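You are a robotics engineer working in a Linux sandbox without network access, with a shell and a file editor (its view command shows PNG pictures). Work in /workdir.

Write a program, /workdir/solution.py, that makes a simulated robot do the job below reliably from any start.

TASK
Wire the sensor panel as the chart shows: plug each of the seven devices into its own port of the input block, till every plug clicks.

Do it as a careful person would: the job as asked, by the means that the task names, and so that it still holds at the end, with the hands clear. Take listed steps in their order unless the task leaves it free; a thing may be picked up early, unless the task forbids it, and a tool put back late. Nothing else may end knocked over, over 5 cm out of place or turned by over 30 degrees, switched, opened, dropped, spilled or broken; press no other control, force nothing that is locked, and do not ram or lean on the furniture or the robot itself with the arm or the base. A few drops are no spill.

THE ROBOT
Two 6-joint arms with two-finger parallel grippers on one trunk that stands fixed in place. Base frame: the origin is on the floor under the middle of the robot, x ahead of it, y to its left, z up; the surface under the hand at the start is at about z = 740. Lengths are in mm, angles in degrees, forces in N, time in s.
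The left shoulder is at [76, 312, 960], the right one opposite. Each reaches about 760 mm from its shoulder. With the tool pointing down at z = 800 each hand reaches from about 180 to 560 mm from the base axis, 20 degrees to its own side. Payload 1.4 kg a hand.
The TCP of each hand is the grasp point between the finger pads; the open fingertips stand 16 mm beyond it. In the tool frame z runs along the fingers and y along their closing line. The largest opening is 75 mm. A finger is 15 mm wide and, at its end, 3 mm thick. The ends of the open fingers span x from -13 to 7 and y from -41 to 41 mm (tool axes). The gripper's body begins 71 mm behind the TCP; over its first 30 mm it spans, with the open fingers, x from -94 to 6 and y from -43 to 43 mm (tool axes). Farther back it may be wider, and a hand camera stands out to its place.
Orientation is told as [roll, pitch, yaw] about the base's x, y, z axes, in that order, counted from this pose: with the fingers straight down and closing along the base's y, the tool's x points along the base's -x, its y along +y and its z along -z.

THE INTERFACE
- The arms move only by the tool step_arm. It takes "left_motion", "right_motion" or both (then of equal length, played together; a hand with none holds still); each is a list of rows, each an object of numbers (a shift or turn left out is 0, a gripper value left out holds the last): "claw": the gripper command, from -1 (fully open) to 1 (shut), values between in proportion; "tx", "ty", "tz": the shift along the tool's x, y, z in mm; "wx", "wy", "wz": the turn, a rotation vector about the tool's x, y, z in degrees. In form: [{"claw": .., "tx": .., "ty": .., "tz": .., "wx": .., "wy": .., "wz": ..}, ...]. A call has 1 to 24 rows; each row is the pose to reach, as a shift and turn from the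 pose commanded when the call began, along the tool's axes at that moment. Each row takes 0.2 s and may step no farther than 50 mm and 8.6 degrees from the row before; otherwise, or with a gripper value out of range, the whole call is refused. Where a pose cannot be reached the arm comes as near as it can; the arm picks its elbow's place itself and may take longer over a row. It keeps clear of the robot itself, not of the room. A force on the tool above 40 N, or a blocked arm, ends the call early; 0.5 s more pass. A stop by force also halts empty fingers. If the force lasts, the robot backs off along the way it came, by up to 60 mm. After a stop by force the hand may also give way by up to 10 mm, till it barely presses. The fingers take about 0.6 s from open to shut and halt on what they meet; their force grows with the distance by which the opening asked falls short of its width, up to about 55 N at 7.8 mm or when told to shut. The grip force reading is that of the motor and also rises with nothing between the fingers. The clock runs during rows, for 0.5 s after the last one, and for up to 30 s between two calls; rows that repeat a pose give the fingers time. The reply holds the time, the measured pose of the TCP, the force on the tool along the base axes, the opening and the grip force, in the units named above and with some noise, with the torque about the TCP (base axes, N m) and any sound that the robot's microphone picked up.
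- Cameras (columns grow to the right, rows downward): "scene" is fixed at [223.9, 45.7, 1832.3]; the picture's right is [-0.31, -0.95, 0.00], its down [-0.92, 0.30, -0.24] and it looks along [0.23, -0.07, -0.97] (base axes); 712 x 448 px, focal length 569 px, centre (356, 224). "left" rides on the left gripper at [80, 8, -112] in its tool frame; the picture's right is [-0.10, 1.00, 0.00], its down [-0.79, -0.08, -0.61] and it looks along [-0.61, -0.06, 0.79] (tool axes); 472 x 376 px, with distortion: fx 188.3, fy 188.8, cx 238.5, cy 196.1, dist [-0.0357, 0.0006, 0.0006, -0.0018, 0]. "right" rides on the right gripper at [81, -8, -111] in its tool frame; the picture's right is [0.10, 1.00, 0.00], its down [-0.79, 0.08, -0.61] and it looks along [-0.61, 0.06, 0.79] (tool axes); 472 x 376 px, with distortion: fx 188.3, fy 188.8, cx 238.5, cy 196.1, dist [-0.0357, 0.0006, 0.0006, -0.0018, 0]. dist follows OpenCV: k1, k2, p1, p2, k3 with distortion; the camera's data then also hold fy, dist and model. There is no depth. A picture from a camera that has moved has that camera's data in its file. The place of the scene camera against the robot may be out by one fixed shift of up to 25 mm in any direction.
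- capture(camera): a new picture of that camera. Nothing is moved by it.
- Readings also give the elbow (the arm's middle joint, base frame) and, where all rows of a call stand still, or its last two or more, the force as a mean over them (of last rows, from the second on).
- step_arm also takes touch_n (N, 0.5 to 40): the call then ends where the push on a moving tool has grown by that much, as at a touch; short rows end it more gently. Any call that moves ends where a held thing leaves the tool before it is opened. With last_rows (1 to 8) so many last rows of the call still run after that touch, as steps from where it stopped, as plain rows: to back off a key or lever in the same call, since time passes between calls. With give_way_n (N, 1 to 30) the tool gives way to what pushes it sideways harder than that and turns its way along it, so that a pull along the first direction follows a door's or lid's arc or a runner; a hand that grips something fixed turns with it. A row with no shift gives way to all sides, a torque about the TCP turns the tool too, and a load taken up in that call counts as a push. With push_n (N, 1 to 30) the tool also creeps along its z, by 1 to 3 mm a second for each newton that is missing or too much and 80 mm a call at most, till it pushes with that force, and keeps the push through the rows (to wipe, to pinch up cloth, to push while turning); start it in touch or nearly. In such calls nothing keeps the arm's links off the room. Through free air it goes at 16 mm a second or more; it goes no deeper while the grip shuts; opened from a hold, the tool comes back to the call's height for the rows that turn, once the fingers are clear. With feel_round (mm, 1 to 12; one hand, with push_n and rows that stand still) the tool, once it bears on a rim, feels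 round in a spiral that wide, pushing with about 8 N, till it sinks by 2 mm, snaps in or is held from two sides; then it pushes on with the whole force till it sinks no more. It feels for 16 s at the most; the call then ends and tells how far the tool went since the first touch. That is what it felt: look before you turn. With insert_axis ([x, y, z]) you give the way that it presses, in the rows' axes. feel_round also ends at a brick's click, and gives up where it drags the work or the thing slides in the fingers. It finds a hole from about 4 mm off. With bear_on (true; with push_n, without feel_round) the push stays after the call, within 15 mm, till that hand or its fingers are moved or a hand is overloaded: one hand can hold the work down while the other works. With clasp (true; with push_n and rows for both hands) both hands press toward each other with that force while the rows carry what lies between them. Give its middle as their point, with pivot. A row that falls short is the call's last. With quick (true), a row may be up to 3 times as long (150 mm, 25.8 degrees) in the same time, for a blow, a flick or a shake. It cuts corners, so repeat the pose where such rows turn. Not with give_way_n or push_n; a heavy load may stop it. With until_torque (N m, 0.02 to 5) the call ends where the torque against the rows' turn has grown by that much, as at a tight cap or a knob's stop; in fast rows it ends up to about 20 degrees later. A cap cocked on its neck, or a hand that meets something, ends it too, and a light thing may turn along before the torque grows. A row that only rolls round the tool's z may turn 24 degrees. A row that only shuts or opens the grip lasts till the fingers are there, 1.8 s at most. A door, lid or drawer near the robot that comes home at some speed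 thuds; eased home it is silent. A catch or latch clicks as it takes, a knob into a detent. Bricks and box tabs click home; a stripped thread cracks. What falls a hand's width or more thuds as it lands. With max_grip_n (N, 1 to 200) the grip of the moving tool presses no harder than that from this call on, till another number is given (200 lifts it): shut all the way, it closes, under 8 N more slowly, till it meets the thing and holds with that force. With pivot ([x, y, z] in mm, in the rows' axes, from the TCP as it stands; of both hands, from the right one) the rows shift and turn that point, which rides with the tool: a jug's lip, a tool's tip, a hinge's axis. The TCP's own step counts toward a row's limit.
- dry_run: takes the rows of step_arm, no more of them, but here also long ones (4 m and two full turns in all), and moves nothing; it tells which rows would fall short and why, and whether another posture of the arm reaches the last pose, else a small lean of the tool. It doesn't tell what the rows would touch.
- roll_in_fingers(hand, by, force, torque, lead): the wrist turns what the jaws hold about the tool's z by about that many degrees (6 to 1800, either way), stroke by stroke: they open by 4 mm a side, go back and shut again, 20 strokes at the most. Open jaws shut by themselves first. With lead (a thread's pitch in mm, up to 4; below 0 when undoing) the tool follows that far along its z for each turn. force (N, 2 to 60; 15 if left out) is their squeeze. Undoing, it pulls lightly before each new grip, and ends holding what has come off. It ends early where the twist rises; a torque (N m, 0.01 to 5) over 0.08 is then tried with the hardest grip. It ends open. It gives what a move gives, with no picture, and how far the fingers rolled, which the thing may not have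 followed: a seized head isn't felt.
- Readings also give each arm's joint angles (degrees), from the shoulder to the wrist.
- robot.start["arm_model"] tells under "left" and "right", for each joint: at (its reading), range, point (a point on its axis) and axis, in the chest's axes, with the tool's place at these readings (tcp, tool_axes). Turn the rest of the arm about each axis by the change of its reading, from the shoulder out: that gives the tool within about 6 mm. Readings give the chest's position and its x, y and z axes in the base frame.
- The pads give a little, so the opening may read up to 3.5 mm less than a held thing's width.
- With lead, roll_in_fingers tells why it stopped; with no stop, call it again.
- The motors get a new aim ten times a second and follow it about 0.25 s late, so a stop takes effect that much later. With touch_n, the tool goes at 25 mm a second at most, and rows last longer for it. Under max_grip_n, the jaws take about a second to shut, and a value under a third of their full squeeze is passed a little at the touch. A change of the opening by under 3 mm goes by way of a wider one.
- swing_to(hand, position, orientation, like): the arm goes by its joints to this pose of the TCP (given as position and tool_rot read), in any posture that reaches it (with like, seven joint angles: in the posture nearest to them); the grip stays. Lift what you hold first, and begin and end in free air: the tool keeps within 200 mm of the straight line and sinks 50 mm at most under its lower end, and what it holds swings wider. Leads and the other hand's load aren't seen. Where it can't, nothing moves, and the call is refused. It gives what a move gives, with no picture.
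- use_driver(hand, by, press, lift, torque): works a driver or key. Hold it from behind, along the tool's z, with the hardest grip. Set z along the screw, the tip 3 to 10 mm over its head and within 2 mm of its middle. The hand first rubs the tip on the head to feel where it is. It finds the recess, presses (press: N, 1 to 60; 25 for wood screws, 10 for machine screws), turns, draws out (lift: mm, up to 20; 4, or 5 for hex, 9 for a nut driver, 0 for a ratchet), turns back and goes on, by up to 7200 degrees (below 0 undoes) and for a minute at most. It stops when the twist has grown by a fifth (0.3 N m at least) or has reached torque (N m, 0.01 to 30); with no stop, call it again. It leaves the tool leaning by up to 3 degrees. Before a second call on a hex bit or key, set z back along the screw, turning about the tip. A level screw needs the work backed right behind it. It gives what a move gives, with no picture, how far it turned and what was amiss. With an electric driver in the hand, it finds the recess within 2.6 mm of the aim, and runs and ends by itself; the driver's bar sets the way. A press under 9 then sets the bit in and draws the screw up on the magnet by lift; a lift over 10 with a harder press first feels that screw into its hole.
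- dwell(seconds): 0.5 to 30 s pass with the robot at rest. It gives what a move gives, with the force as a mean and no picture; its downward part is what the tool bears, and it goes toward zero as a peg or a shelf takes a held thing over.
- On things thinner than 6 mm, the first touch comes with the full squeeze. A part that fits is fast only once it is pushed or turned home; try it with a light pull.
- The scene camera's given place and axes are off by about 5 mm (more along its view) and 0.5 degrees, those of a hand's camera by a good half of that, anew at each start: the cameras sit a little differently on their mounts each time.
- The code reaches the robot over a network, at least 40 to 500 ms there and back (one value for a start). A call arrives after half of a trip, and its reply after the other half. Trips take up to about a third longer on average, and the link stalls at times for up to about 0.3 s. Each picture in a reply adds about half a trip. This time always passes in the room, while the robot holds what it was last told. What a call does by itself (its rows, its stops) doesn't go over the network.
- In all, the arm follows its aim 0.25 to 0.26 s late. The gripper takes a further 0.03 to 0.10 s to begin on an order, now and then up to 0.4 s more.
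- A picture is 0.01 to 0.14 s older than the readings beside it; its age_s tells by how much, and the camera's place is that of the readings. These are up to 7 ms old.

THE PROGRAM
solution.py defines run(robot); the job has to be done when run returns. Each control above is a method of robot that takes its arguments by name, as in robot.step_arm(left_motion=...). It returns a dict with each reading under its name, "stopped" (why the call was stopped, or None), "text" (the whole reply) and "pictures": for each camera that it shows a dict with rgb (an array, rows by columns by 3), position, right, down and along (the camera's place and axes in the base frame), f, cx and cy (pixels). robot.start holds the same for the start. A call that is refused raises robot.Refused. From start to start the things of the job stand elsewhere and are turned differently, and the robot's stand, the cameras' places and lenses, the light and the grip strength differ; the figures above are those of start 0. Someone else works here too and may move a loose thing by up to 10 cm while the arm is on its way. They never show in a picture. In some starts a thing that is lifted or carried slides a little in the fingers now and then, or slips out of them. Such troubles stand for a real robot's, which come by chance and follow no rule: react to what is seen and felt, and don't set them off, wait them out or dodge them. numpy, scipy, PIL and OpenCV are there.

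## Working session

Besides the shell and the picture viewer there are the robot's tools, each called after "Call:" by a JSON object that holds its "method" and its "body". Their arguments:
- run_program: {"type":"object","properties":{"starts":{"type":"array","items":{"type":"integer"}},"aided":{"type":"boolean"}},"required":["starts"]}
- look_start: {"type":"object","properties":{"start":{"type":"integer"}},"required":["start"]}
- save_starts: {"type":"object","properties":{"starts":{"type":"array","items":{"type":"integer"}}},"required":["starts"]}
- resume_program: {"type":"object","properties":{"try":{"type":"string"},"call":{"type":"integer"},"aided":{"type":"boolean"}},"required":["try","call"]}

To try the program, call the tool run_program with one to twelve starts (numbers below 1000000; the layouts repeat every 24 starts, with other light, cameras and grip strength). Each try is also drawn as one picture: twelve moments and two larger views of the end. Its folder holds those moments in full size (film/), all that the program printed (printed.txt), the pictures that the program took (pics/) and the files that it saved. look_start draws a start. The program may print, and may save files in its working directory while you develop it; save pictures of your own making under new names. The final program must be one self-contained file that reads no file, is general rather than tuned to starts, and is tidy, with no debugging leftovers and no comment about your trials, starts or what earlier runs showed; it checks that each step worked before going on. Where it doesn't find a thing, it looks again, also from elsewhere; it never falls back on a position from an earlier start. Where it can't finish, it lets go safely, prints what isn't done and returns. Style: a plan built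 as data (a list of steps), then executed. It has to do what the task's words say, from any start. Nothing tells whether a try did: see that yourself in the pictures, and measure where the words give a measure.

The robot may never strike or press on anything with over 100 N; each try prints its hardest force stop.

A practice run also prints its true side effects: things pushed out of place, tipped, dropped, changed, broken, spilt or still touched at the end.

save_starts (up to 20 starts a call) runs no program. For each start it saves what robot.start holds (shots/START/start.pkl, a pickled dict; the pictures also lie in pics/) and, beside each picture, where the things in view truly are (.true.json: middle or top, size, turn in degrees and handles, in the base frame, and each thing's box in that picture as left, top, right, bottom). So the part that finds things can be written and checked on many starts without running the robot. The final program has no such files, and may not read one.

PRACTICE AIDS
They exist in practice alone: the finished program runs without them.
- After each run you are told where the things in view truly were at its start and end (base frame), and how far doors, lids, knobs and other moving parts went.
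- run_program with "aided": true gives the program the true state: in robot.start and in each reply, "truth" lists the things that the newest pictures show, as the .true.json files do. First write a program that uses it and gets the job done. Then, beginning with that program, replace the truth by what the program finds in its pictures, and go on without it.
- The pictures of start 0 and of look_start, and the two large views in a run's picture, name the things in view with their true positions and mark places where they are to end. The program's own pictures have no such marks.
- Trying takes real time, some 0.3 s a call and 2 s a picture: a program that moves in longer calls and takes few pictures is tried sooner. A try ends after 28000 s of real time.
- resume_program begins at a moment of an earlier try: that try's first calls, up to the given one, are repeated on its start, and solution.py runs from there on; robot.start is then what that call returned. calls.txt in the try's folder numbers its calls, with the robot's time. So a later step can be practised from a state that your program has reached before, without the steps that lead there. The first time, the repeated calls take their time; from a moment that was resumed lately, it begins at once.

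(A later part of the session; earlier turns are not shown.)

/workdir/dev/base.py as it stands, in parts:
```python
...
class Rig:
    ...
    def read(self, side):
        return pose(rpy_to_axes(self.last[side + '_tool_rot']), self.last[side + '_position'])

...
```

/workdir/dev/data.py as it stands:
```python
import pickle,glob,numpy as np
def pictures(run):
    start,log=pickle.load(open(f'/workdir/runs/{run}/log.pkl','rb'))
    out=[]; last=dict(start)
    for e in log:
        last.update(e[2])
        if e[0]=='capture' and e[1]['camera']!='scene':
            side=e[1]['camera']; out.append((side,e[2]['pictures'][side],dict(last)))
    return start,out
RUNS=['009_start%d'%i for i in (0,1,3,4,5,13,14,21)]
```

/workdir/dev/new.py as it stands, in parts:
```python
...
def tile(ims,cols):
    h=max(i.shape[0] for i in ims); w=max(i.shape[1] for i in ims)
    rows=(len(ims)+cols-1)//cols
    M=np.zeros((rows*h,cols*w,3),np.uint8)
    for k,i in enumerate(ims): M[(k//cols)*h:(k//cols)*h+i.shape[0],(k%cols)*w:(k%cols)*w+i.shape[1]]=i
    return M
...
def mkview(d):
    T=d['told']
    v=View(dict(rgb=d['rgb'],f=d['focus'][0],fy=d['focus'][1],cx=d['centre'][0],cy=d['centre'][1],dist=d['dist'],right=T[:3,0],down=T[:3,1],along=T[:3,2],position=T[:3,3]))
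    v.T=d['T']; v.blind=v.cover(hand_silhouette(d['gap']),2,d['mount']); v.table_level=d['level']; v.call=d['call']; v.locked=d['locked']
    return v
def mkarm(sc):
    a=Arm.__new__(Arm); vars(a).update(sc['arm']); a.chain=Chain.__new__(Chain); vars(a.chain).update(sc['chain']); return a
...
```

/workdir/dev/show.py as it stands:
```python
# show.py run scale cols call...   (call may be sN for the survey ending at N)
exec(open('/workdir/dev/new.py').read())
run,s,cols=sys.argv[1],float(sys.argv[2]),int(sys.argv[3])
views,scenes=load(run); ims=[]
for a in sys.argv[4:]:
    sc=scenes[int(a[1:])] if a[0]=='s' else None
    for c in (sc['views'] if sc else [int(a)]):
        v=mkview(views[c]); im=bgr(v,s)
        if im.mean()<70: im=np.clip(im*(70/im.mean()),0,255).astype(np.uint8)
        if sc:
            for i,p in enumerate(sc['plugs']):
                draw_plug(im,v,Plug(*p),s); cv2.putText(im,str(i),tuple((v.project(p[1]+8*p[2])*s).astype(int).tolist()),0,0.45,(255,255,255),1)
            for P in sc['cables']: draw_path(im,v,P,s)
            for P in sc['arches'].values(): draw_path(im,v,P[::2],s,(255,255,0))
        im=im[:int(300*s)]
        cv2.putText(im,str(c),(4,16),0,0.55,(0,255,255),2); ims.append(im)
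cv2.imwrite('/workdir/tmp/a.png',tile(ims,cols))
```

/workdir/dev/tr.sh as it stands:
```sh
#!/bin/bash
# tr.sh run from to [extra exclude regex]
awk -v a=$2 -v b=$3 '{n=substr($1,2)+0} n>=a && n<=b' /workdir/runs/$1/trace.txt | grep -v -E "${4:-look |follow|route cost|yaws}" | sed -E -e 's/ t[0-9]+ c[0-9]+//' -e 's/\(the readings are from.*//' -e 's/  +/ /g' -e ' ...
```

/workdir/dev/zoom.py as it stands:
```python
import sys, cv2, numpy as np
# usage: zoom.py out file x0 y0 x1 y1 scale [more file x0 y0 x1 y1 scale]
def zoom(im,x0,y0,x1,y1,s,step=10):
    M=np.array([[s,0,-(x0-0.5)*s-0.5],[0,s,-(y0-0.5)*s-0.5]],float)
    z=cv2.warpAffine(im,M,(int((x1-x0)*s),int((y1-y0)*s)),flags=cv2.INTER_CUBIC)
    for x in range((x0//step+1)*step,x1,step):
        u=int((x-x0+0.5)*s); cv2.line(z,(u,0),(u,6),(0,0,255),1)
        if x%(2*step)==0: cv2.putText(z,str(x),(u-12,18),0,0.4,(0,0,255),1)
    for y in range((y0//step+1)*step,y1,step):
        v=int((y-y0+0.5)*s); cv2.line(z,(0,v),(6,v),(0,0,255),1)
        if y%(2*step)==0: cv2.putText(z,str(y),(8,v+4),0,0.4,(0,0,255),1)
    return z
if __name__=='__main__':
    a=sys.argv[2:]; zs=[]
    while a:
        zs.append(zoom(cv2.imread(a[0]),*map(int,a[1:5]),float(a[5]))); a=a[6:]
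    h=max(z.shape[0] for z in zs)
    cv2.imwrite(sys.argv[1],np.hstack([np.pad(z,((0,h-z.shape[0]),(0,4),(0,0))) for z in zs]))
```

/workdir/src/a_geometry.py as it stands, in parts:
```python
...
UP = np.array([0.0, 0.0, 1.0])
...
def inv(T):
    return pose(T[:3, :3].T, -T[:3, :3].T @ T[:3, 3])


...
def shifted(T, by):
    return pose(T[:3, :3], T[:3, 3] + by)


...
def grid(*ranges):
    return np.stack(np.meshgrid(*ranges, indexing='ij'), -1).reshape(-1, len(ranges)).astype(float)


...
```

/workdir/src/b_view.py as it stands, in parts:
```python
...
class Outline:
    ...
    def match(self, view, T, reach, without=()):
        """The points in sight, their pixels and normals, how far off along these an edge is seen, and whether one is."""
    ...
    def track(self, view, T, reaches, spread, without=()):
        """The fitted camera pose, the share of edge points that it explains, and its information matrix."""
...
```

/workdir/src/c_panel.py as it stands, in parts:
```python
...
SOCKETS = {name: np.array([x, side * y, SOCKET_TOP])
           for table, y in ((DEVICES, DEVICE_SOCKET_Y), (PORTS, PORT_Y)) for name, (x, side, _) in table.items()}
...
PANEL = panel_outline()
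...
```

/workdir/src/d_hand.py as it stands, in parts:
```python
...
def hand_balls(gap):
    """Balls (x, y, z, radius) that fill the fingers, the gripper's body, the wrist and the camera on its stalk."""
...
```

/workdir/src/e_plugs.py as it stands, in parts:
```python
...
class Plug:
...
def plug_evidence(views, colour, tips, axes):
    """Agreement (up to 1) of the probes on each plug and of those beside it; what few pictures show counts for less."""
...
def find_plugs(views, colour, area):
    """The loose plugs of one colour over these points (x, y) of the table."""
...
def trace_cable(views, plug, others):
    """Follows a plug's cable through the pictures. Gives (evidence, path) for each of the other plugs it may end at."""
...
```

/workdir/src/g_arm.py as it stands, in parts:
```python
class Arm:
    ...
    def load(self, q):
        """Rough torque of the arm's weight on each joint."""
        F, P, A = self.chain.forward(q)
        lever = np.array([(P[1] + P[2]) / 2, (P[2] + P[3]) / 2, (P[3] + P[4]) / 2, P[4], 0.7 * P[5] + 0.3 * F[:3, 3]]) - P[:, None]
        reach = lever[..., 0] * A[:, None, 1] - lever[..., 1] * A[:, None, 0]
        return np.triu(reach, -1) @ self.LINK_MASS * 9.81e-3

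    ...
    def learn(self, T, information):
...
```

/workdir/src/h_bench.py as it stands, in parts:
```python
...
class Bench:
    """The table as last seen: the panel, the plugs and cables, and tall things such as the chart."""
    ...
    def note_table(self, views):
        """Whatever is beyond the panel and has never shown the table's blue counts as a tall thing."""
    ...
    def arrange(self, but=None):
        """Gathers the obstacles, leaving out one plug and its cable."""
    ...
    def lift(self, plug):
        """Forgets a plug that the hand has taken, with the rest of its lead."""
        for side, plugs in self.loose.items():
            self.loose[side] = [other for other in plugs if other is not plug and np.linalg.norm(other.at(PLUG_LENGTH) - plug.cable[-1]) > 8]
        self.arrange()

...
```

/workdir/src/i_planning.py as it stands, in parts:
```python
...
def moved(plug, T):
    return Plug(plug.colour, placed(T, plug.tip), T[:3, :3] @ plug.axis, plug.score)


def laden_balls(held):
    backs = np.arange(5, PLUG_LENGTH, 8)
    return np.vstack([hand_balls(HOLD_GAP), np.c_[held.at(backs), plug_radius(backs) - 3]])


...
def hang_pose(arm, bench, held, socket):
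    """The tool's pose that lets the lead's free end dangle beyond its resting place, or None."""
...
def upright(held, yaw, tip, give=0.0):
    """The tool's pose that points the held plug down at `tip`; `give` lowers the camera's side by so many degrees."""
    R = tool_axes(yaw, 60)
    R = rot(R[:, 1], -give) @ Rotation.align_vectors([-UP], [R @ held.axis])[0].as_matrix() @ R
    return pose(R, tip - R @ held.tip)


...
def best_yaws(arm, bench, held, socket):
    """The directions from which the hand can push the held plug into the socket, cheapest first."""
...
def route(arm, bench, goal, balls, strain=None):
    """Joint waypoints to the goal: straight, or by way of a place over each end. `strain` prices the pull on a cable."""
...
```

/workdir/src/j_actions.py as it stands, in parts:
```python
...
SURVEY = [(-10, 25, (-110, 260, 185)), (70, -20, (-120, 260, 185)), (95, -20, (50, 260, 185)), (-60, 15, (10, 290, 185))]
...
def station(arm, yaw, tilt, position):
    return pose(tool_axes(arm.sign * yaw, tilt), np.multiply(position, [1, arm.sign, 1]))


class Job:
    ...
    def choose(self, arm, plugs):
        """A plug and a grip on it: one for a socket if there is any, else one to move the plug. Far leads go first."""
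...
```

View /workdir/tmp/a.png

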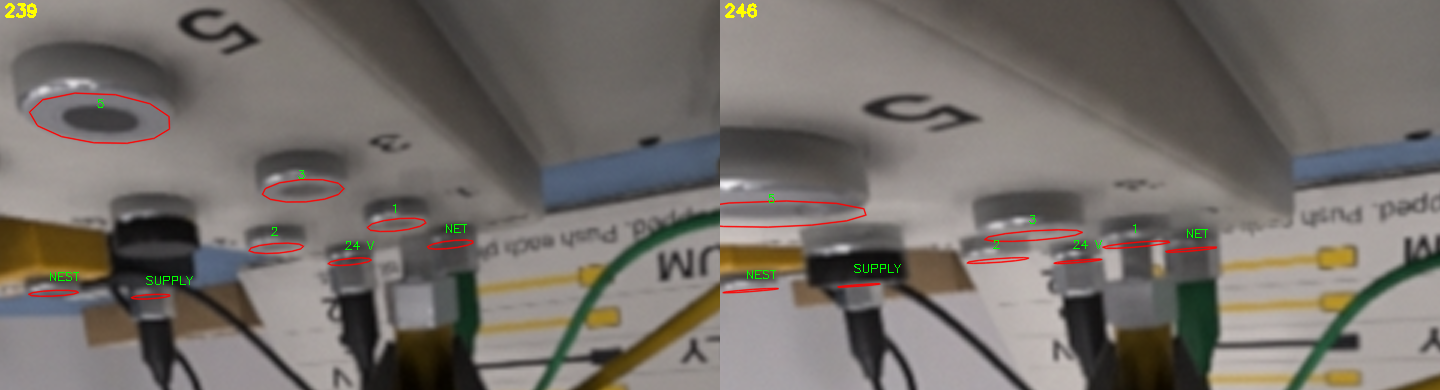

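```bash
cd /workdir; for a in "0 446" "1 297" "1 784" "2 625" "2 745" "3 773" "2 126" "3 133"; do set -- $a; grep -E "^#$2 .*(survey|choices)" runs/018_start$1/trace.txt | sed -E -e 's/ t[0-9]+ c[0-9]+//' -e 's/  +/ /g' | cut -c1-330; done; python3 dev/show.py 018_start1 1 5 s297 s784; cp tmp/a.png tmp/b.png
```

```text
#446 survey [(0, 'y', 0.76, -56, 283, 8, 125, 0), (1, 'y', 0.68, -75, 206, 15, 127, -20), (2, 'y', 0.57, 21, 36, 38, -156, 4), (3, 'y', 0.41, -50, 194, 22, -2, 21)] {(0, 'BIN B'): 0.8}
#446 choices True []
#446 choices False []
#297 survey [(0, 'y', 0.79, -117, 211, 8, -101, 0), (1, 'y', 0.76, -139, 207, 8, -88, 0), (2, 'y', 0.62, 28, 227, 8, -56, 0), (3, 'y', 0.61, 12, 212, 8, -48, 0), (4, 'y', 0.6, -6, 116, 49, 53, -55)] {(0, 2): 0.84, (1, 0): 0.79, (2, 0): 0.85, (2, 3): 0.91, (3, 2): 0.9}
#297 choices True []
#297 choices False []
#784 survey [(0, 'y', 0.78, -147, 264, 8, 152, 0), (1, 'y', 0.74, -36, 283, 8, 168, 0), (2, 'y', 0.57, -7, 116, 49, 52, -56)] {(1, 'BIN A'): 0.9, ('BIN A', 1): 0.91}
#784 choices True []
#784 choices False []
#625 survey [(0, 'y', 0.8, -82, 296, 8, 108, 0), (1, 'y', 0.57, -23, 13, 43, -154, -2), (2, 'y', 0.51, 22, 22, 60, 128, -66)] {(2, 1): 0.77}
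#625 choices True []
#625 choices False []
#745 survey [(0, 'b', 0.64, 25, -430, 8, 61, 0), (1, 'b', 0.36, 8, -431, 20, -104, 16), (2, 'y', 0.79, -43, -297, 8, -120, 0), (3, 'y', 0.5, -27, 14, 44, -156, -16), (4, 'y', 0.5, 22, -23, 59, -128, -57)] {}
#745 choices True []
#745 choices False []
#773 survey [(0, 'b', 0.58, 70, -218, 8, 88, 0), (1, 'b', 0.63, -43, -349, 8, 176, 0), (2, 'y', 0.73, -61, -280, 8, -146, 0), (3, 'y', 0.58, -116, 36, 18, 178, -28), (4, 'y', 0.48, 23, 21, 56, -137, -46), (5, 'y', 0.39, 22, -22, 53, -132, -30)] {}
#773 choices True []
#773 choices False []
#126 survey [(0, 'y', 0.79, -105, -236, 8, 119, 0), (1, 'y', 0.7, 44, -218, 8, 85, 0), (2, 'y', 0.79, -142, -256, 8, 119, 0), (3, 'y', 0.73, -2, -218, 8, 89, 0)] {(0, 2): 0.77, (1, 3): 0.82, (2, 0): 0.79, (3, 1): 0.83}
#126 choices True []
#126 choices False []
```

View /workdir/tmp/b.png

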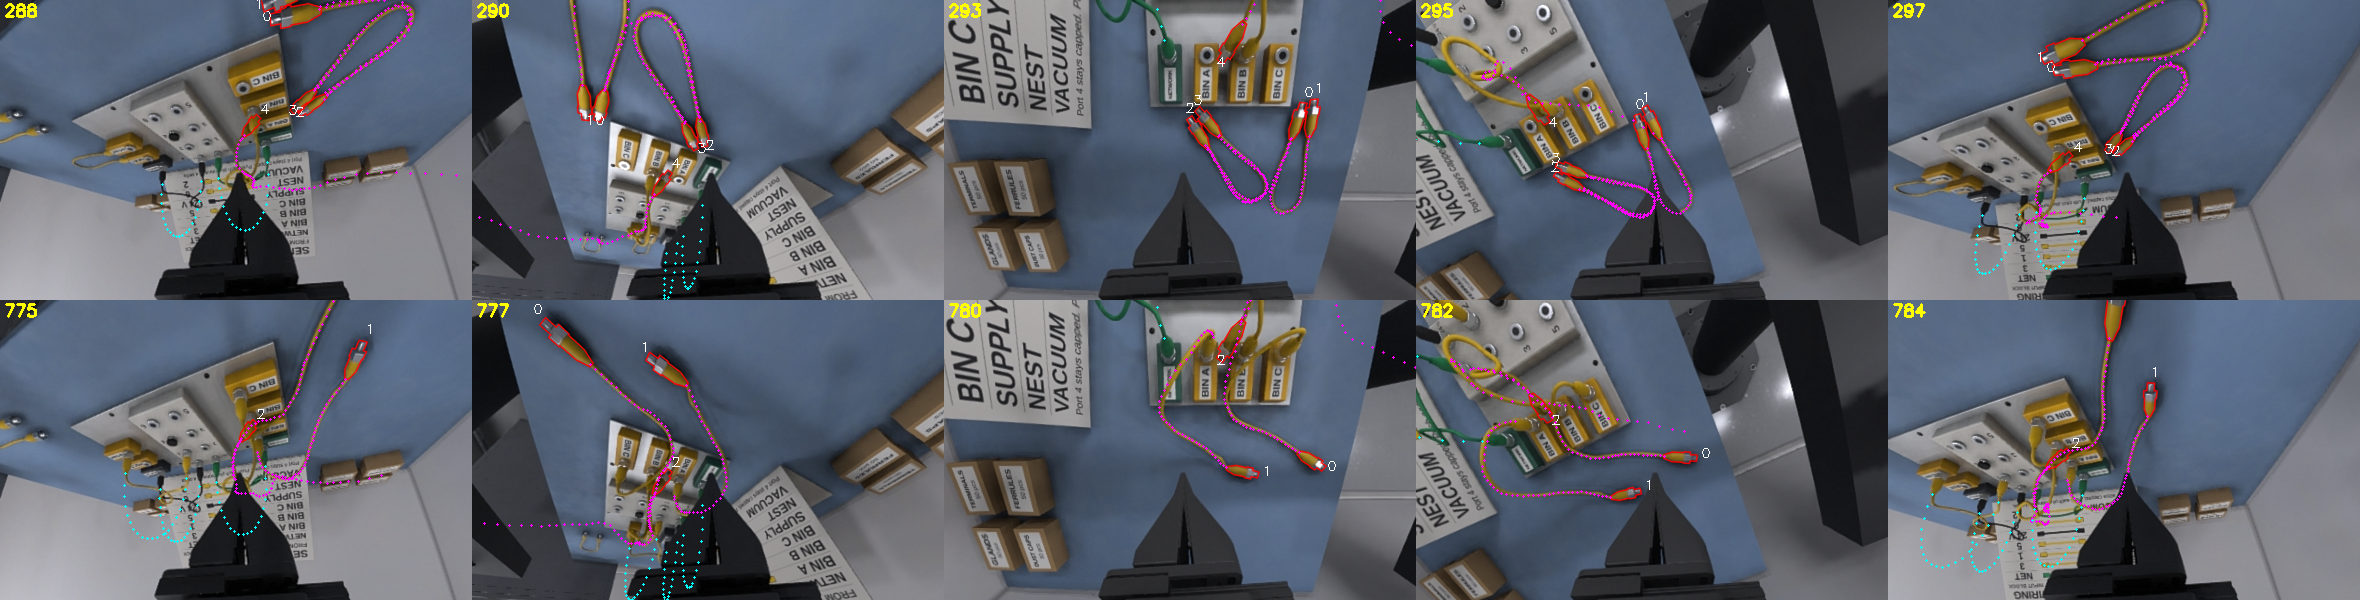

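```bash
cd /workdir; cat > dev/lay.py <<'EOF'
import sys,re,glob
for d in sorted(glob.glob(f'/workdir/runs/{sys.argv[1]}*')):
    print('==',d.split('/')[-1]); out=''; want=False
    for l in open(d+'/trace.txt'):
        m=re.match(r'#(\d+) t\d+ c\d+ +(.*)',l)
        if not m: continue
        c,t=m.groups(); t=re.sub(r'\s+',' ',t).replace('[ ','[')
        if t.startswith('=== STEP plug_in'):
            a,b=re.findall(r"'([^']*)'",t); dev=a in ('NETWORK','SUPPLY','BIN A','BIN B','BIN C','NEST','VACUUM'); want=not dev
            if dev: out=a+' '
        elif t.startswith('choices True [(') and not want and dev: ch=t[13:150]
        elif t.startswith('hang'): out+=f'#{c} '+t[9:t.rindex('[')]
        elif t.startswith('survey') and want:
            want=False; print(out,'->',re.sub(r"\(\d+, '(.)', 0\.(\d)\d?, ",r'(\1',t[7:]).replace(', ',',')[:170])
EOF
python3 dev/lay.py 018; W=150 dev/tr.sh 018_start1 258 274 "look |settle|refit"
```

```text
== 018_start0
NETWORK #38 [-86. 219. 8.] 19.4 give 0  -> [(g-85,231,14,140,-12),(g74,127,49,153,-22),(y-114,176,8,-102,0),(y-156,183,8,-101,0),(y-133,283,8,-81,0),(y-175,274,8,-78,0),(y-67,268,9,173,12),(y-42,250,9,-145,-3)] {(
SUPPLY #120 [-86. -219. 8.] 17.5 give 0  -> [(b-105,-223,12,-148,-13),(b76,-127,53,-164,-32),(b97,-118,43,48,-8),(y-114,-169,8,96,0),(y37,-223,8,89,0),(y-6,-218,8,90,0),(y-160,-154,8,95,0)] {(3,6): 0.81,(4,5): 0.92
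BIN B #203 [-24. 310. 8.] 4.8 give 0  -> [(y-86,279,8,-114,0),(y-137,301,8,-127,0),(y-3,306,9,101,-4),(y-42,256,8,-156,0),(y-40,312,8,148,0),(y1,280,8,-89,0)] {(1,0): 0.54,(2,'BIN B'): 0.75,(3,2): 0.8,(3,4): 0.8
VACUUM #355 [-56. -307. 8.] 4.0 give 0  -> [(y-160,-151,8,94,0),(y-113,-170,8,95,0),(y-45,-306,8,-126,0)] {(0,1): 0.94,(1,0): 0.94,(2,'VACUUM'): 0.87,('VACUUM',2): 0.76}
BIN A #423 [-67. 286. 8.] 6.0 give 0  -> [(y-56,283,8,125,0),(y-75,206,15,127,-20),(y21,36,38,-156,4),(y-50,194,22,-2,21)] {(0,'BIN B'): 0.8}
NEST #852 [-80. -277. 8.] 4.8 give 0 #931 [-80. -277. 8.] 4.8 give 0 #1034 [-80. -277. 8.] 4.8 give 0  -> [(y-96,-220,8,-53,0),(y21,38,41,-155,-5),(y22,-23,55,-133,-34)] {('NEST',0): 0.88}
== 018_start1
NETWORK #65 [-45. 267. 8.] 18.9 give 0 #90 [-45. 267. 8.] 11.7 give 0  -> [(g-32,296,8,133,0),(g66,129,58,161,-16),(g90,118,45,-29,-37),(y-118,213,8,-100,0),(y-140,215,8,-88,0),(y-174,139,8,-72,0),(y-130,139,8,-79,0),(y25,230,8,-57,0),(y13,213,
SUPPLY #162 [-45. -267. 8.] 11.5 give 0  -> [(b1,-259,13,-146,-14),(b66,-130,59,-159,-63),(b299,-374,8,-138,14),(y-160,-268,8,82,0),(y40,-218,8,88,0),(y-118,-273,8,83,0),(y-2,-218,8,91,0)] {(0,1): 0.9,(0,'SUPPLY'):
BIN B #272 [23. 304. 8.] 7.0 give 0  -> [(y-117,211,8,-101,0),(y-139,207,8,-88,0),(y28,227,8,-56,0),(y12,212,8,-48,0),(y-6,116,49,53,-55)] {(0,2): 0.84,(1,0): 0.79,(2,0): 0.85,(2,3): 0.91,(3,2): 0.9}
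VACUUM #372 [-56. -307. 8.] 4.0 give 0  -> [(y-160,-268,8,82,0),(y-118,-273,8,83,0),(y-50,-306,8,-127,0)] {(0,1): 0.68,(1,0): 0.67,(2,'VACUUM'): 0.86,('VACUUM',2): 0.33}
BIN A #446 [-67. 286. 8.] 5.7 give 0  -> [(y-51,252,12,137,-12),(y-139,206,8,-88,0),(y-117,211,8,-101,0),(y23,-21,58,126,-59),(y-7,116,49,53,-56)] {(0,'BIN A'): 0.7,(1,2): 0.82,(2,1): 0.8,('BIN A',0): 0.62}
BIN C #647 [-56. 309. 8.] 5.8 give 0 #756 [-134. 299. 8.] 4.1 give 0  -> [(y-147,264,8,152,0),(y-36,283,8,168,0),(y-7,116,49,52,-56)] {(1,'BIN A'): 0.9,('BIN A',1): 0.91}
NEST #861 [-38. -299. 8.] 4.1 give 0  -> [(y11,-257,12,-117,-11),(y22,-23,58,-134,-58)] {('NEST',0): 0.87}
== 018_start2
NETWORK #41 [-77. 232. 8.] 38.8 give 0  -> [(g-87,252,22,154,-13),(g68,128,59,156,-31),(y-136,138,8,-87,0),(y-91,218,8,-69,0),(y-27,214,11,19,-9),(y-55,234,8,-75,0),(y-179,136,8,-86,0),(y-178,180,8,87,0)] {(1,0): 
BIN B #182 [-8. 309. 8.] 4.4 give 0  -> [(y32,289,8,94,0),(y-121,67,8,-74,0),(y-164,51,8,-74,0),(y1,318,8,51,0),(y-15,334,8,40,0)] {(0,'BIN B'): 0.84,(1,2): 0.92,(2,1): 0.94,(3,4): 0.93,(4,3): 0.93,('BIN B',0):
VACUUM #279 [8. -307. 8.] 4.4 give 0  -> [(b25,-432,8,58,0),(b18,-424,13,70,8),(y-105,-236,8,119,0),(y21,-295,8,-99,0),(y-142,-256,8,119,0)] {(2,4): 0.84,(3,'VACUUM'): 0.84,(4,2): 0.83,('VACUUM',3): 0.75}
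BIN A #371 [-67. 286. 8.] 4.6 give 0  -> [(y-163,51,8,-74,0),(y-121,67,8,-74,0),(y-41,259,11,114,-9),(y22,-21,57,131,-54),(y21,22,59,133,-55)] {(0,1): 0.92,(1,0): 0.91,(2,'BIN A'): 0.75}
BIN C #596 [-104. 307. 8.] 4.0 give 0  -> [(y-82,296,8,108,0),(y-23,13,43,-154,-2),(y22,22,60,128,-66)] {(2,1): 0.77}
NEST #694 [-53. -293. 8.] 4.3 give 0  -> [(b23,-431,8,55,0),(b-2,-423,28,-77,-18),(y-36,-265,8,-117,0),(y-27,14,44,-156,-15)] {(2,'NEST'): 0.71,('NEST',2): 0.68}
== 018_start3
NETWORK #43 [-77. 232. 8.] 12.0 give 0  -> [(g-83,237,13,139,-15),(g75,126,52,150,-27),(y-124,308,8,-78,0),(y5,293,8,-83,0),(y-116,172,8,-84,0),(y-158,167,8,-84,0),(y-165,298,8,-76,0),(y46,300,8,-83,0)] {(2,6): 0.
BIN B #205 [-56. 307. 8.] 6.4 give 0  -> [(y-123,308,8,-77,0),(y-165,299,8,-77,0),(y-157,167,8,-84,0),(y-117,172,8,-83,0),(y-32,286,8,128,0)] {(0,1): 0.47,(1,0): 0.47,(2,3): 0.83,(3,2): 0.81,(4,'BIN B'): 0.86,('
VACUUM #275 [-101. -293. 8.] 4.3 give 0  -> [(b-43,-349,8,175,0),(b70,-218,8,87,0),(y-74,-262,8,-146,0),(y-168,-141,8,80,0),(y-126,-148,8,80,0),(y47,-161,28,-98,-26)] {(2,'VACUUM'): 0.81,(3,4): 0.83,(4,3): 0.85,('V
BIN A #353 [-38. 299. 8.] 4.4 give 0  -> [(y-15,277,8,137,0),(y-117,172,8,-83,0),(y-157,167,8,-84,0),(y24,-22,56,130,-51)] {(0,'BIN A'): 0.78,(1,2): 0.88,(2,1): 0.89,('BIN A',0): 0.76}
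BIN C #477 [-104. 307. 8.] 4.0 give 0  -> [(y-131,268,8,95,0),(y-26,23,58,123,-42),(y19,-17,59,135,-47)] {(0,'BIN C'): 0.6}
NEST #698 [-67. -286. 8.] 4.4 give 0  -> [(b70,-218,8,88,0),(b-43,-349,8,175,0),(y-16,-242,9,-140,-4),(y-116,36,18,178,-28),(y23,21,56,-138,-44),(y-24,21,54,-134,-41),(y22,-23,52,-135,-18)] {(2,'NEST'): 0.69,('N
#259 follow 1 miss [-0.07 -0.71 0.43 -0.24 -0.84 -0.9 ] way [0. 0. 0. 0. 0. 0.] sag [-0.1 -0.11 -0.16 0.1 -0.05 0.03] stick [0.9 0.9 0.8 1.3 1.1 1. ] 
#260 survey [(0, 'y', 0.71, -140, 214, 8, -88, 0), (1, 'y', 0.63, 12, 212, 8, -47, 0), (2, 'y', 0.8, -174, 139, 8, -72, 0), (3, 'y', 0.63, 28, 227, 8,
#260 choices True [(([-140., 214.]), ([55., 8., -10., 24.]), 8.5), (([-174., 139.]), ([59., 0., -10., 32.]), 0.5), (([28., 227.]), ([63., -16., -10., 
#262 follow 1 miss [0.4 0.2 0.4 -0.7 0.5 1.1] way [1. -1. 1. -1. -1. 1.] sag [-0.12 -0.42 0.05 -0.02 -0.42 -0.37] stick [0.9 0.9 0.8 1.3 1.1 1. ] q [1
#264 follow 1 miss [0.05 0.49 -0.2 0.98 0.09 -0.09] way [1. 1. 1. -1. 1. 1.] sag [0.07 -0.28 0.21 -0.31 -0.15 0.11] stick [0.9 0.9 0.8 1.3 1. 1.1] q [
#266 follow 1 miss [-0.15 0.15 -0.01 0.69 0.13 0.07] way [1. 1. -1. 1. -1. -1.] sag [0.09 -0.03 0.1 0.16 -0.1 0.06] stick [0.9 0.9 0.8 1.2 1. 1.1] q [
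#267 follow 1 miss [0.06 -0.01 0.27 -0. -0.24 0.14] way [-1. 1. 0. 1. 1. 1.] sag [0.01 0.04 0.09 0.46 -0.03 0.09] stick [0.9 0.9 0.8 1.3 1. 1.1] q [14
#268 follow 0 miss [-0.05 0.42 -0.48 0.48 0.54 -0.26] way [1. 1. 1. -1. -1. 1.] sag [0.04 0.03 0.2 0.41 -0.13 0.14] stick [0.9 0.9 0.8 1.3 1. 1.1] q [
#269 at grip, tool off [0.94 -0.68 0.72]
#269 held back 31.8 deep 1.4 side -7.3 lean 58
#271 follow 1 miss [0.3 -0.2 -0.1 -1.1 0. 0.5] way [-1. -1. -1. 1. 0. -1.] sag [0.04 0.03 0.2 0.41 -0.13 0.14] stick [0.9 0.9 0.8 1.3 1. 1.1] q [14. 2
#272 hold gap 14.2 slide 1.5 score 0.51 tip [29. -0. 27.4]
#272 hang for [23. 304. 8.] 7.0 give 0 [-14. -4. 105. 22. 69. -15.]
#273 follow 1 miss [0.01 -0.36 -0.68 -0.47 -0.62 -0.44] way [-1. 1. -1. -1. -1. -1.] sag [0.18 -0.08 0.16 -0.08 -0.1 0.35] stick [0.9 0.9 0.8 1.2 1. 1
#274 follow 1 miss [-0.05 0.04 -0.06 -0.54 0.47 -0.04] way [-1. 1. 1. -1. -1. -1.] sag [0.16 -0.23 -0.17 -0.28 -0.37 0.12] stick [0.9 0.9 0.9 1.2 1. 1
#274 yaws [(-20, 0.0), (-25, 0.0), (-15, 0.0), (-30, 0.0), (-10, 0.0), (-35, 0.1)]
```

```bash
cd /workdir; f=$(ls shots/0/pics/*scene.true.json); python3 -c "
import json,sys
d=json.load(open('$f'))
t=d if isinstance(d,list) else d.get('things',d)
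for e in t[:3]: print(e)"; ls dev; sed -n 1,60p dev/x3.py | head -70
```

```text
{'name': 'green lead', 'centre': [553.0, 335.0, 745.0], 'corners': [[541.0, 389.0, 749.0], [512.0, 374.0, 747.0], [570.0, 265.0, 748.0], [608.0, 285.0, 748.0]], 'top_z': 749.0, 'box': [137, 209, 197, 270]}
{'name': 'green plug', 'centre': [620.0, 264.0, 748.0], 'size': [19.0, 16.0, 53.0], 'yaw': 32.0, 'tilt': 91, 'foot_top_z': [735.0, 761.0], 'box': [180, 189, 202, 211]}
{'name': 'green plug', 'centre': [583.0, 245.0, 748.0], 'size': [19.0, 16.0, 53.0], 'yaw': 35.0, 'tilt': 91, 'foot_top_z': [735.0, 761.0], 'box': [195, 203, 216, 226]}
arm.py
base.py
cam0.py
crop.py
data.py
devtools.py
exp1.py
exp2.py
exp3.py
exp4.py
exp5.py
exp6.py
exp7.py
exp8.py
kin.py
lay.py
lib.py
new.py
ov.py
sheet.py
show.py
sum.py
tr.sh
vis.py
x1.py
x2.py
x3.py
zoom.py
def leads_now(arm):
    out = []
    for t in _DEV['last']['truth']:
        if t['name'].endswith('plug'):
            out.append((placed(arm.base, t['centre']).round(), int(t['yaw']), int(t['tilt'])))
    return out

def _run(robot):
    job = Job(robot)
    for side in ('left', 'right'): job.rest(side)
    job.find_panel('left')
    arm, bench = job.arms['left'], job.bench
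    plugs, links = job.survey(arm, ['yellow'], SURVEY)
    plug = max(plugs, key=lambda p: p.at(30)[0])
    robot.capture(camera='scene')
    now = leads_now(arm)
    i = int(np.argmin([np.linalg.norm(p[0] - plug.at(27)) for p in now]))
    def report(name):
        r = robot.capture(camera='scene')
        cv2.imwrite(f"x_{_DEV['calls']:03d}.png", np.asarray(r['pictures']['scene']['rgb'])[:, :, ::-1])
        now = leads_now(arm)
        note('X', name, 'A', *now[i], 'mate', *now[i ^ 1], 'dist', np.linalg.norm(now[i][0] - now[i ^ 1][0]).round())
    report('start')
    grip = best_grip(arm, bench, plug)
    held = job.pick(arm, plug, grip)
    report('picked')
    arm.line(shifted(arm.tool(), [0, 110, -10]), speed=0.5); report('out')
    for k in range(3):
        arm.line(shifted(arm.tool(), [0, 10, 100]), speed=0.5); report('up')
    mouth = SOCKETS['BIN B']
    A = upright(held, -10, np.array([-24, 400, 290.]))
    arm.line(A, speed=0.5); report('turned')
    B = upright(held, -10, mouth + 30 * UP)
    A = shifted(A, -70 * UP)
    arm.line(A, speed=0.4); report('down')
    for s in (0.25, 0.5, 0.75, 1):
        arm.line(between(A, B, s), speed=0.4); report(f'lay {s}')
    bench.loose[1] = []; bench.cables[1] = []; bench.arrange()
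    job.insert(arm, held, 'BIN B', lambda T: 0)
    report('plugged')
    job.rest('left')
    report('rest')
```

```bash
cd /workdir; W=260 dev/tr.sh 018_start3 103 152 "look |follow|settle|route|yaws|call"; W=230 dev/tr.sh 018_start2 93 113 "look |follow|settle|route|yaws|call"; python3 dev/show.py 018_start3 1 4 s133 135 137 139 2>&1 | tail -1
```

```text
#103 === STEP plug_in ['SUPPLY', '24 V']
#113 survey [(0, 'b', 0.63, 101, -255, 8, 111, 16), (1, 'b', 0.6, 143, -246, 8, 112, 12), (2, 'y', 0.65, 36, -254, 8, 90, 0), (3, 'y', 0.76, -168, -141, 8, 80, 0), (4, 'y', 0.68, -6, -254, 8, 90, 0), (5, 'y', 0.74, -126, -148, 8, 80, 0)] {(2, 4): 0.5, (3, 5): 
#113 choices True []
#113 choices False [(([101., -255.]), ([85., -18., 0., 32., 33.]), 3.0), (([143., -246.]), ([105., -18., 0., 32., 33.]), 2.4)]
#115 refit [-1.6 -0. -0.2] -6 0 0.6 0.55
#117 refit [-0.64 0.52 0. ] 0 0 0.41 0.32
#119 at grip, tool off [-1.5 -0.7 1.1]
#119 held back 35.9 deep -3.9 side 1.0 lean 117
#122 hold gap 14.1 slide 2.6 score 0.28 tip [36. -0. -3.3]
#122 SETBACK SUPPLY the plug lies awkwardly
#122 lay down [-42. -344. 8.] 90 0 4.1
#135 survey [(0, 'b', 0.43, 80, -232, 8, -94, 19), (1, 'b', 0.58, -41, -328, 6, 156, 10), (2, 'y', 0.69, -9, -218, 8, 91, 0), (3, 'y', 0.77, -168, -141, 8, 80, 0), (4, 'y', 0.66, 38, -218, 8, 88, 0), (5, 'y', 0.74, -126, -148, 8, 81, 0)] {(2, 4): 0.6, (3, 5): 
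#135 choices True []
#135 choices False [(([80., -232.]), ([105., 0., 0., 32., 33.]), 1.1), (([-41., -328.]), ([85., 0., 0., 32., 33.]), 0.0)]
#137 refit [0. 0.5 -1.5] 8 0 0.47 0.43
#139 refit [-0.6 -1.9 0. ] -3 0 0.32 0.14
#139 SETBACK SUPPLY the plug is not where it was
#150 survey [(0, 'b', 0.65, 80, -223, 8, 77, 0), (1, 'b', 0.61, -40, -328, 8, 157, 0), (2, 'y', 0.74, -126, -148, 8, 80, 0), (3, 'y', 0.69, -9, -218, 8, 91, 0), (4, 'y', 0.76, -168, -141, 8, 80, 0), (5, 'y', 0.65, 38, -219, 8, 88, 0)] {(0, 1): 0.33, (2, 4): 0.
#150 choices True [(([80., -223.]), ([59., 0., 0., 32.]), 0.1)]
#152 refit [-0.71 -0.06 0. ] 0 0 0.54 0.1
#152 SETBACK SUPPLY the plug is not where it was
#93 === STEP plug_in ['SUPPLY', '24 V']
#103 survey [(0, 'b', 0.72, 117, -256, 8, 114, 11), (1, 'b', 0.71, 157, -244, 8, 114, 0), (2, 'y', 0.74, -3, -273, 8, 88, 0), (3, 'y', 0.78, -105, -236, 8, 119, 0), (4, 'y', 0.72, 39, -274, 8, 89, 0), (5, 'y', 0.79, -142, -256, 8,
#103 choices True []
#103 choices False [(([117., -256.]), ([85., -18., 0., 32., 33.]), 1.4), (([157., -244.]), ([105., -18., 0., 32., 33.]), 2.2)]
#105 refit [-1.7 -0. 0. ] -4 0 0.59 0.51
#107 refit [-1.6 1.5 0. ] -3 0 0.63 0.63
#110 at grip, tool off [-1. -1.2 1.4]
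#110 held back 34.9 deep -4.4 side 1.1 lean 105
#113 hold gap 14.0 slide 1.8 score 0.39 tip [36.5 -0. 5.7]
#113 SETBACK SUPPLY the plug lies awkwardly
#113 lay down [-42. -458. 8.] 90 0 4.2
KeyError: 133
```

```bash
cd /workdir; python3 dev/show.py 018_start3 1 4 s150 152 139 115 117; cp tmp/a.png tmp/b.png;  python3 dev/show.py 018_start2 1 4 s126; python3 -c "
import cv2,numpy as np
a,b=cv2.imread('tmp/b.png'),cv2.imread('tmp/a.png'); cv2.imwrite('tmp/a.png',np.vstack([a,b]))"
```

```text
(no output)
```

View /workdir/tmp/a.png

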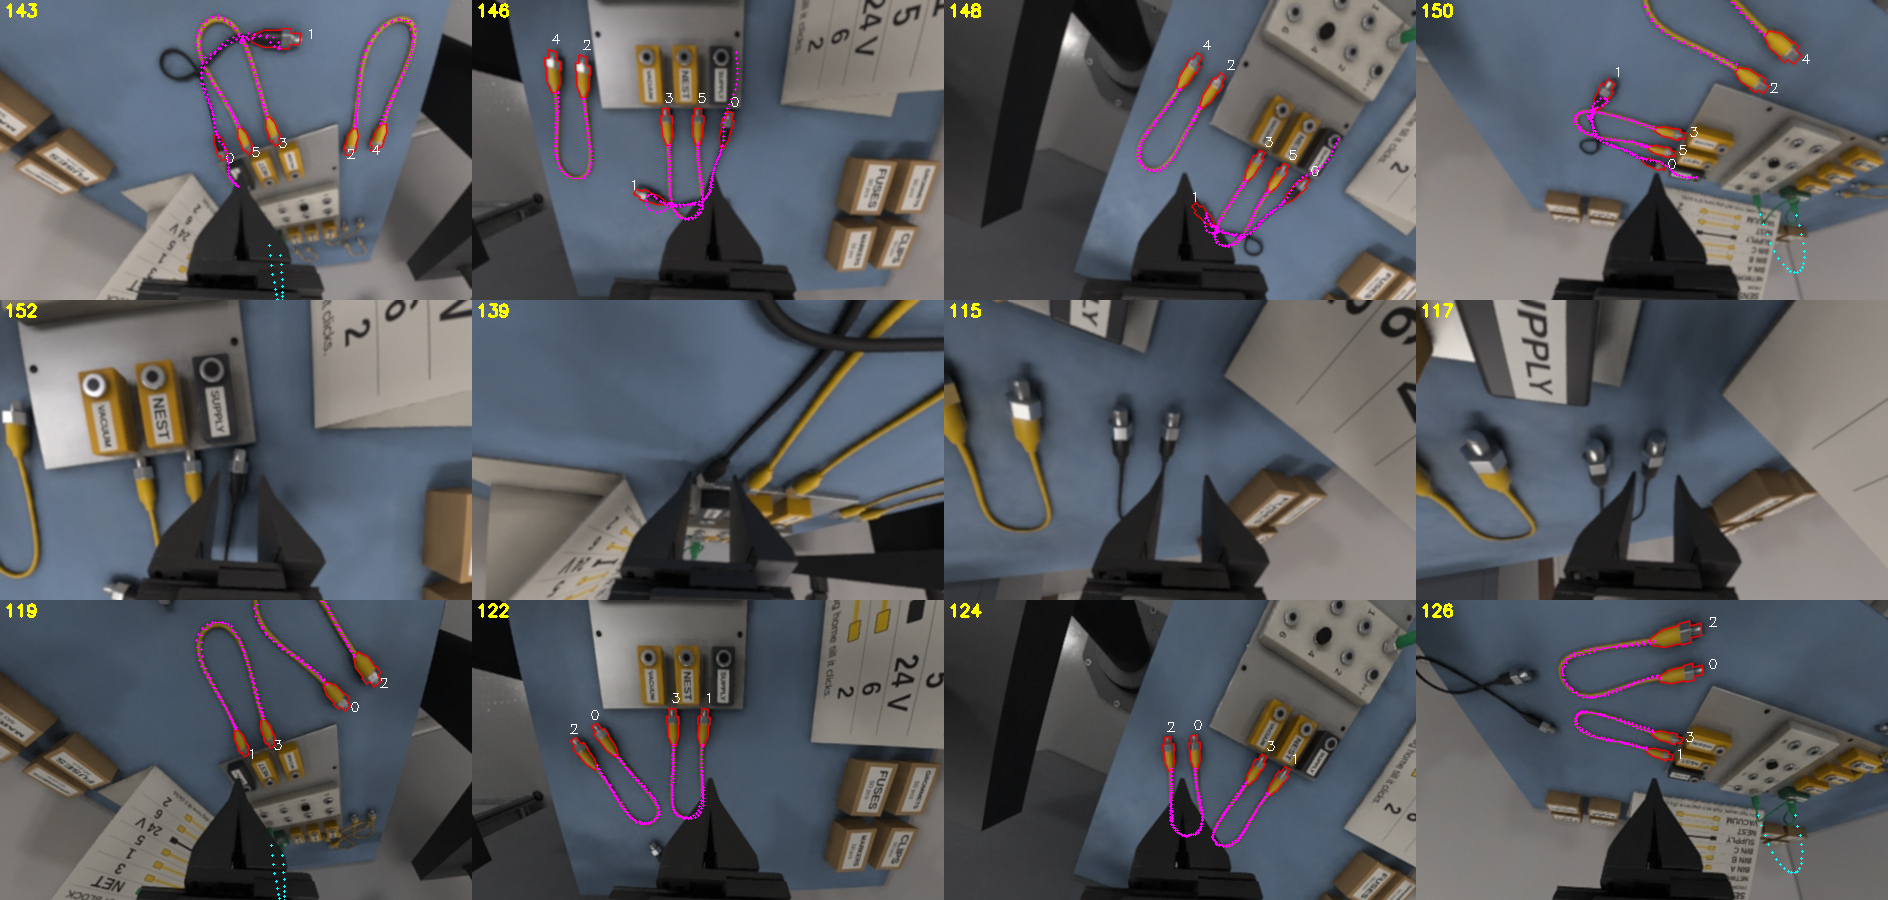

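```bash
cd /workdir; cat > tmp/t2.py <<'EOF'
exec(open('/workdir/dev/new.py').read())
for run,x0,y0,a,b in (('018_start3',36,-254,104,136),('018_start0',37,-250,99,146)):
    views,scenes=load(run)
    for c in views:
        if a<c<b and views[c]['side']=='right':
            v=mkview(views[c])
            ys=np.arange(-300,-200,1.0); P=grid(np.arange(x0-12,x0+12,1.5),ys,[8]); ax=np.tile([0,1.,0],(len(P),1))
            e=plug_evidence([v],'yellow',P+33*ax,ax).mean(1); print(run,c,P[e.argmax()],round(e.max(),2), 'cam',v.T[:3,3].round())
EOF
python3 tmp/t2.py
```

```text
018_start3 106 [  36. -256.    8.] 0.5 cam [-230. -286.  253.]
018_start3 108 [  36. -254.    8.] 0.53 cam [-139. -226.  319.]
018_start3 110 [  36. -253.    8.] 0.54 cam [  46. -223.  314.]
018_start3 113 [  36. -255.    8.] 0.6 cam [ -40. -386.  271.]
018_start3 115 [  34.5 -253.     8. ] 0.66 cam [  72. -154.  149.]
018_start3 117 [  36. -252.    8.] 0.57 cam [  76. -130.   90.]
018_start3 119 [  36. -250.    8.] 0.53 cam [  74. -130.   77.]
018_start3 122 [  36. -256.    8.] 0.61 cam [  76. -130.  102.]
018_start3 128 [  37.5 -219.     8. ] 0.54 cam [ -37. -388.  273.]
018_start3 131 [  37.5 -218.     8. ] 0.58 cam [  42. -222.  319.]
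018_start3 133 [  37.5 -218.     8. ] 0.55 cam [-142. -222.  316.]
018_start3 135 [  37.5 -220.     8. ] 0.49 cam [-228. -290.  252.]
018_start0 101 [  37. -255.    8.] 0.6 cam [-230. -287.  255.]
018_start0 103 [  37. -254.    8.] 0.6 cam [-139. -231.  321.]
018_start0 105 [  37. -254.    8.] 0.61 cam [  47. -225.  324.]
018_start0 108 [  37. -254.    8.] 0.66 cam [ -38. -386.  277.]
018_start0 111 [  37. -254.    8.] 0.64 cam [  54. -223.  201.]
018_start0 113 [  37. -255.    8.] 0.62 cam [  54. -223.  167.]
018_start0 117 [  37. -255.    8.] 0.63 cam [  55. -223.  160.]
018_start0 120 [  37. -254.    8.] 0.71 cam [  55. -223.  192.]
018_start0 124 [  38.5 -221.     8. ] 0.22 cam [ -73. -187.   92.]
018_start0 126 [  37. -222.    8.] 0.66 cam [ -72. -189.   75.]
018_start0 128 [  35.5 -223.     8. ] 0.68 cam [ -71. -188.   64.]
018_start0 136 [  37. -223.    8.] 0.59 cam [-230. -288.  257.]
018_start0 138 [  37. -223.    8.] 0.61 cam [-139. -231.  321.]
018_start0 140 [  37. -223.    8.] 0.61 cam [  44. -226.  324.]
018_start0 143 [  37. -223.    8.] 0.61 cam [ -39. -388.  278.]
018_start0 145 [  37. -223.    8.] 0.61 cam [-267. -183.  254.]
```

```bash
cd /workdir; cat > dev/prof.py <<'EOF'
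exec(open('/workdir/dev/new.py').read())
import cProfile,pstats
def keep_scene(*a): pass
def scene_state(views,scenes,c):
    sc=scenes[c]; arm=mkarm(sc); b=Bench(); b.plugged=list(sc['plugged']); b.arches=dict(sc['arches']); b.seen_bare=sc['bare']; b.note_table([])
    b.loose[arm.sign]=[Plug(*p,cb) for p,cb in zip(sc['plugs'],sc['cables'])]; b.arrange()
    return arm,b,[mkview(views[k]) for k in sc['views']]
if __name__=='__main__':
    views,scenes=load('018_start3'); arm,b,V=scene_state(views,scenes,sorted(scenes)[2+4])
    def work():
        t=time.process_time()
        def lap(n):
            nonlocal t; print(n,round(time.process_time()-t,2)); t=time.process_time()
        area=Bench.CELLS[b.top&(arm.sign*Bench.CELLS[...,1]>-40)][:,:2]
        P=find_plugs(V,'yellow',area); lap('find %d'%len(P))
        for p in P: p.cable=trace_cable(V,p,P)[1][1]
        lap('trace'); b.loose[arm.sign]=P
        job=Job.__new__(Job); job.bench=b
        plug,grip,_=job.choose(arm,P); lap('choose')
        b.arrange()
        for pl in SURVEY[:2]: route(arm,b,station(arm,*pl),hand_balls(0)); lap('route survey')
        path=route(arm,b,shifted(grip.tool,45*UP),hand_balls(32)); lap('route pick')
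        held=moved(plug,inv(grip.tool)); arm.q=path[-1]; b.lift(plug)
        T=hang_pose(arm,b,held,'BIN A'); lap('hang')
        path=route(arm,b,T,laden_balls(held)); lap('route hang'); arm.q=path[-1]
        y=best_yaws(arm,b,held,'BIN A'); lap('yaws')
        route(arm,b,upright(held,y[0],SOCKETS['BIN A']+22*UP),laden_balls(held)); lap('route socket')
        v=V[0]; F=PANEL.track(v,v.T,[5,4,3,2,2],(1.2,.005)); lap('track'); arm.learn(F[0],F[2]); lap('learn')
    pr=cProfile.Profile(); pr.runcall(work); pstats.Stats(pr).sort_stats('tottime').print_stats(14)
EOF
python3 dev/prof.py | grep -v '^$' | cut -c1-150; python3 -c "
import cv2,numpy; print(cv2.getNumThreads())"; env | grep -i thread
```

```text
find 4 2.48
trace 4.49
choose 2.46
route survey 0.02
route survey 0.07
route pick 0.09
hang 0.54
2Traceback (most recent call last):
  File "/workdir/dev/prof.py", line 29, in <module>
    pr=cProfile.Profile(); pr.runcall(work); pstats.Stats(pr).sort_stats('tottime').print_stats(14)
                           ~~~~~~~~~~^^^^^^
    return func(*args, **kw)
  File "/workdir/dev/prof.py", line 25, in work
    path=route(arm,b,T,laden_balls(held)); lap('route hang'); arm.q=path[-1]
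  File "/workdir/src/i_planning.py", line 187, in route
    best_cost, best = leg(start, goal), walk([start, goal])
                      ~~~^^^^^^^^^^^^^
  File "/workdir/src/i_planning.py", line 167, in leg
    poses = glide(A, B, 22, 10)
  File "/workdir/src/a_geometry.py", line 72, in glide
    mm = apart(A, B)[0]
         ~~~~~^^^^^^
  File "/workdir/src/a_geometry.py", line 56, in apart
    d = difference(A, B)
  File "/workdir/src/a_geometry.py", line 47, in difference
    return np.r_[B[:3, 3] - A[:3, 3], rotvec(B[:3, :3] @ A[:3, :3].T)]
                 ~^^^^^^^
TypeError: 'NoneType' object is not subscriptable
```

```bash
cd /workdir; sed -i 's/sorted(scenes)\[2+4\]/[c for c in sorted(scenes) if c>184][0]/' dev/prof.py; python3 dev/prof.py | grep -v '^$' | cut -c1-150; echo; OPENBLAS_NUM_THREADS=1 OPENCV_FOR_THREADS_NUM=1 python3 dev/prof.py | head -14 | tr '\n' ';'
```

```text
find 6 2.58
trace 6.55
choose 4.11
route survey 0.07
route survey 0.12
route pick 1.66
hang 0.49
route hang 0.13
yaws 1.53
route socket 0.11
track 0.06
learn 0.08
         1255608 function calls (1253354 primitive calls) in 18.823 seconds
   Ordered by: internal time
   List reduced from 378 to 14 due to restriction <14>
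   ncalls  tottime  percall  cumtime  percall filename:lineno(function)
    44815    4.812    0.000    4.812    0.000 {method 'reduce' of 'numpy.ufunc' objects}
      148    2.189    0.015    4.150    0.028 /workdir/src/h_bench.py:73(room)
     1737    2.017    0.001    5.813    0.003 /workdir/src/b_view.py:95(hides)
     1830    1.110    0.001    1.355    0.001 /workdir/src/b_view.py:33(project)
     4312    0.983    0.000    1.713    0.000 /workdir/src/f_chain.py:18(forward)
      155    0.706    0.005    1.656    0.011 /workdir/src/b_view.py:89(distance)
    32634    0.668    0.000    0.668    0.000 {Rodrigues}
      628    0.608    0.001    2.103    0.003 /workdir/src/e_plugs.py:61(probe_plugs)
      624    0.337    0.001    2.445    0.004 /workdir/src/f_chain.py:29(solve)
        6    0.300    0.050    7.013    1.169 /workdir/src/e_plugs.py:183(trace_cable)
     1904    0.295    0.000    0.295    0.000 {remap}

find 6 2.46;trace 6.57;choose 3.77;route survey 0.05;route survey 0.1;route pick 1.5;hang 0.48;route hang 0.13;yaws 1.61;route socket 0.12;track 0.07;learn 0.08;         1255608 function calls (1253354 primitive calls) in 18.095 seconds;;
```

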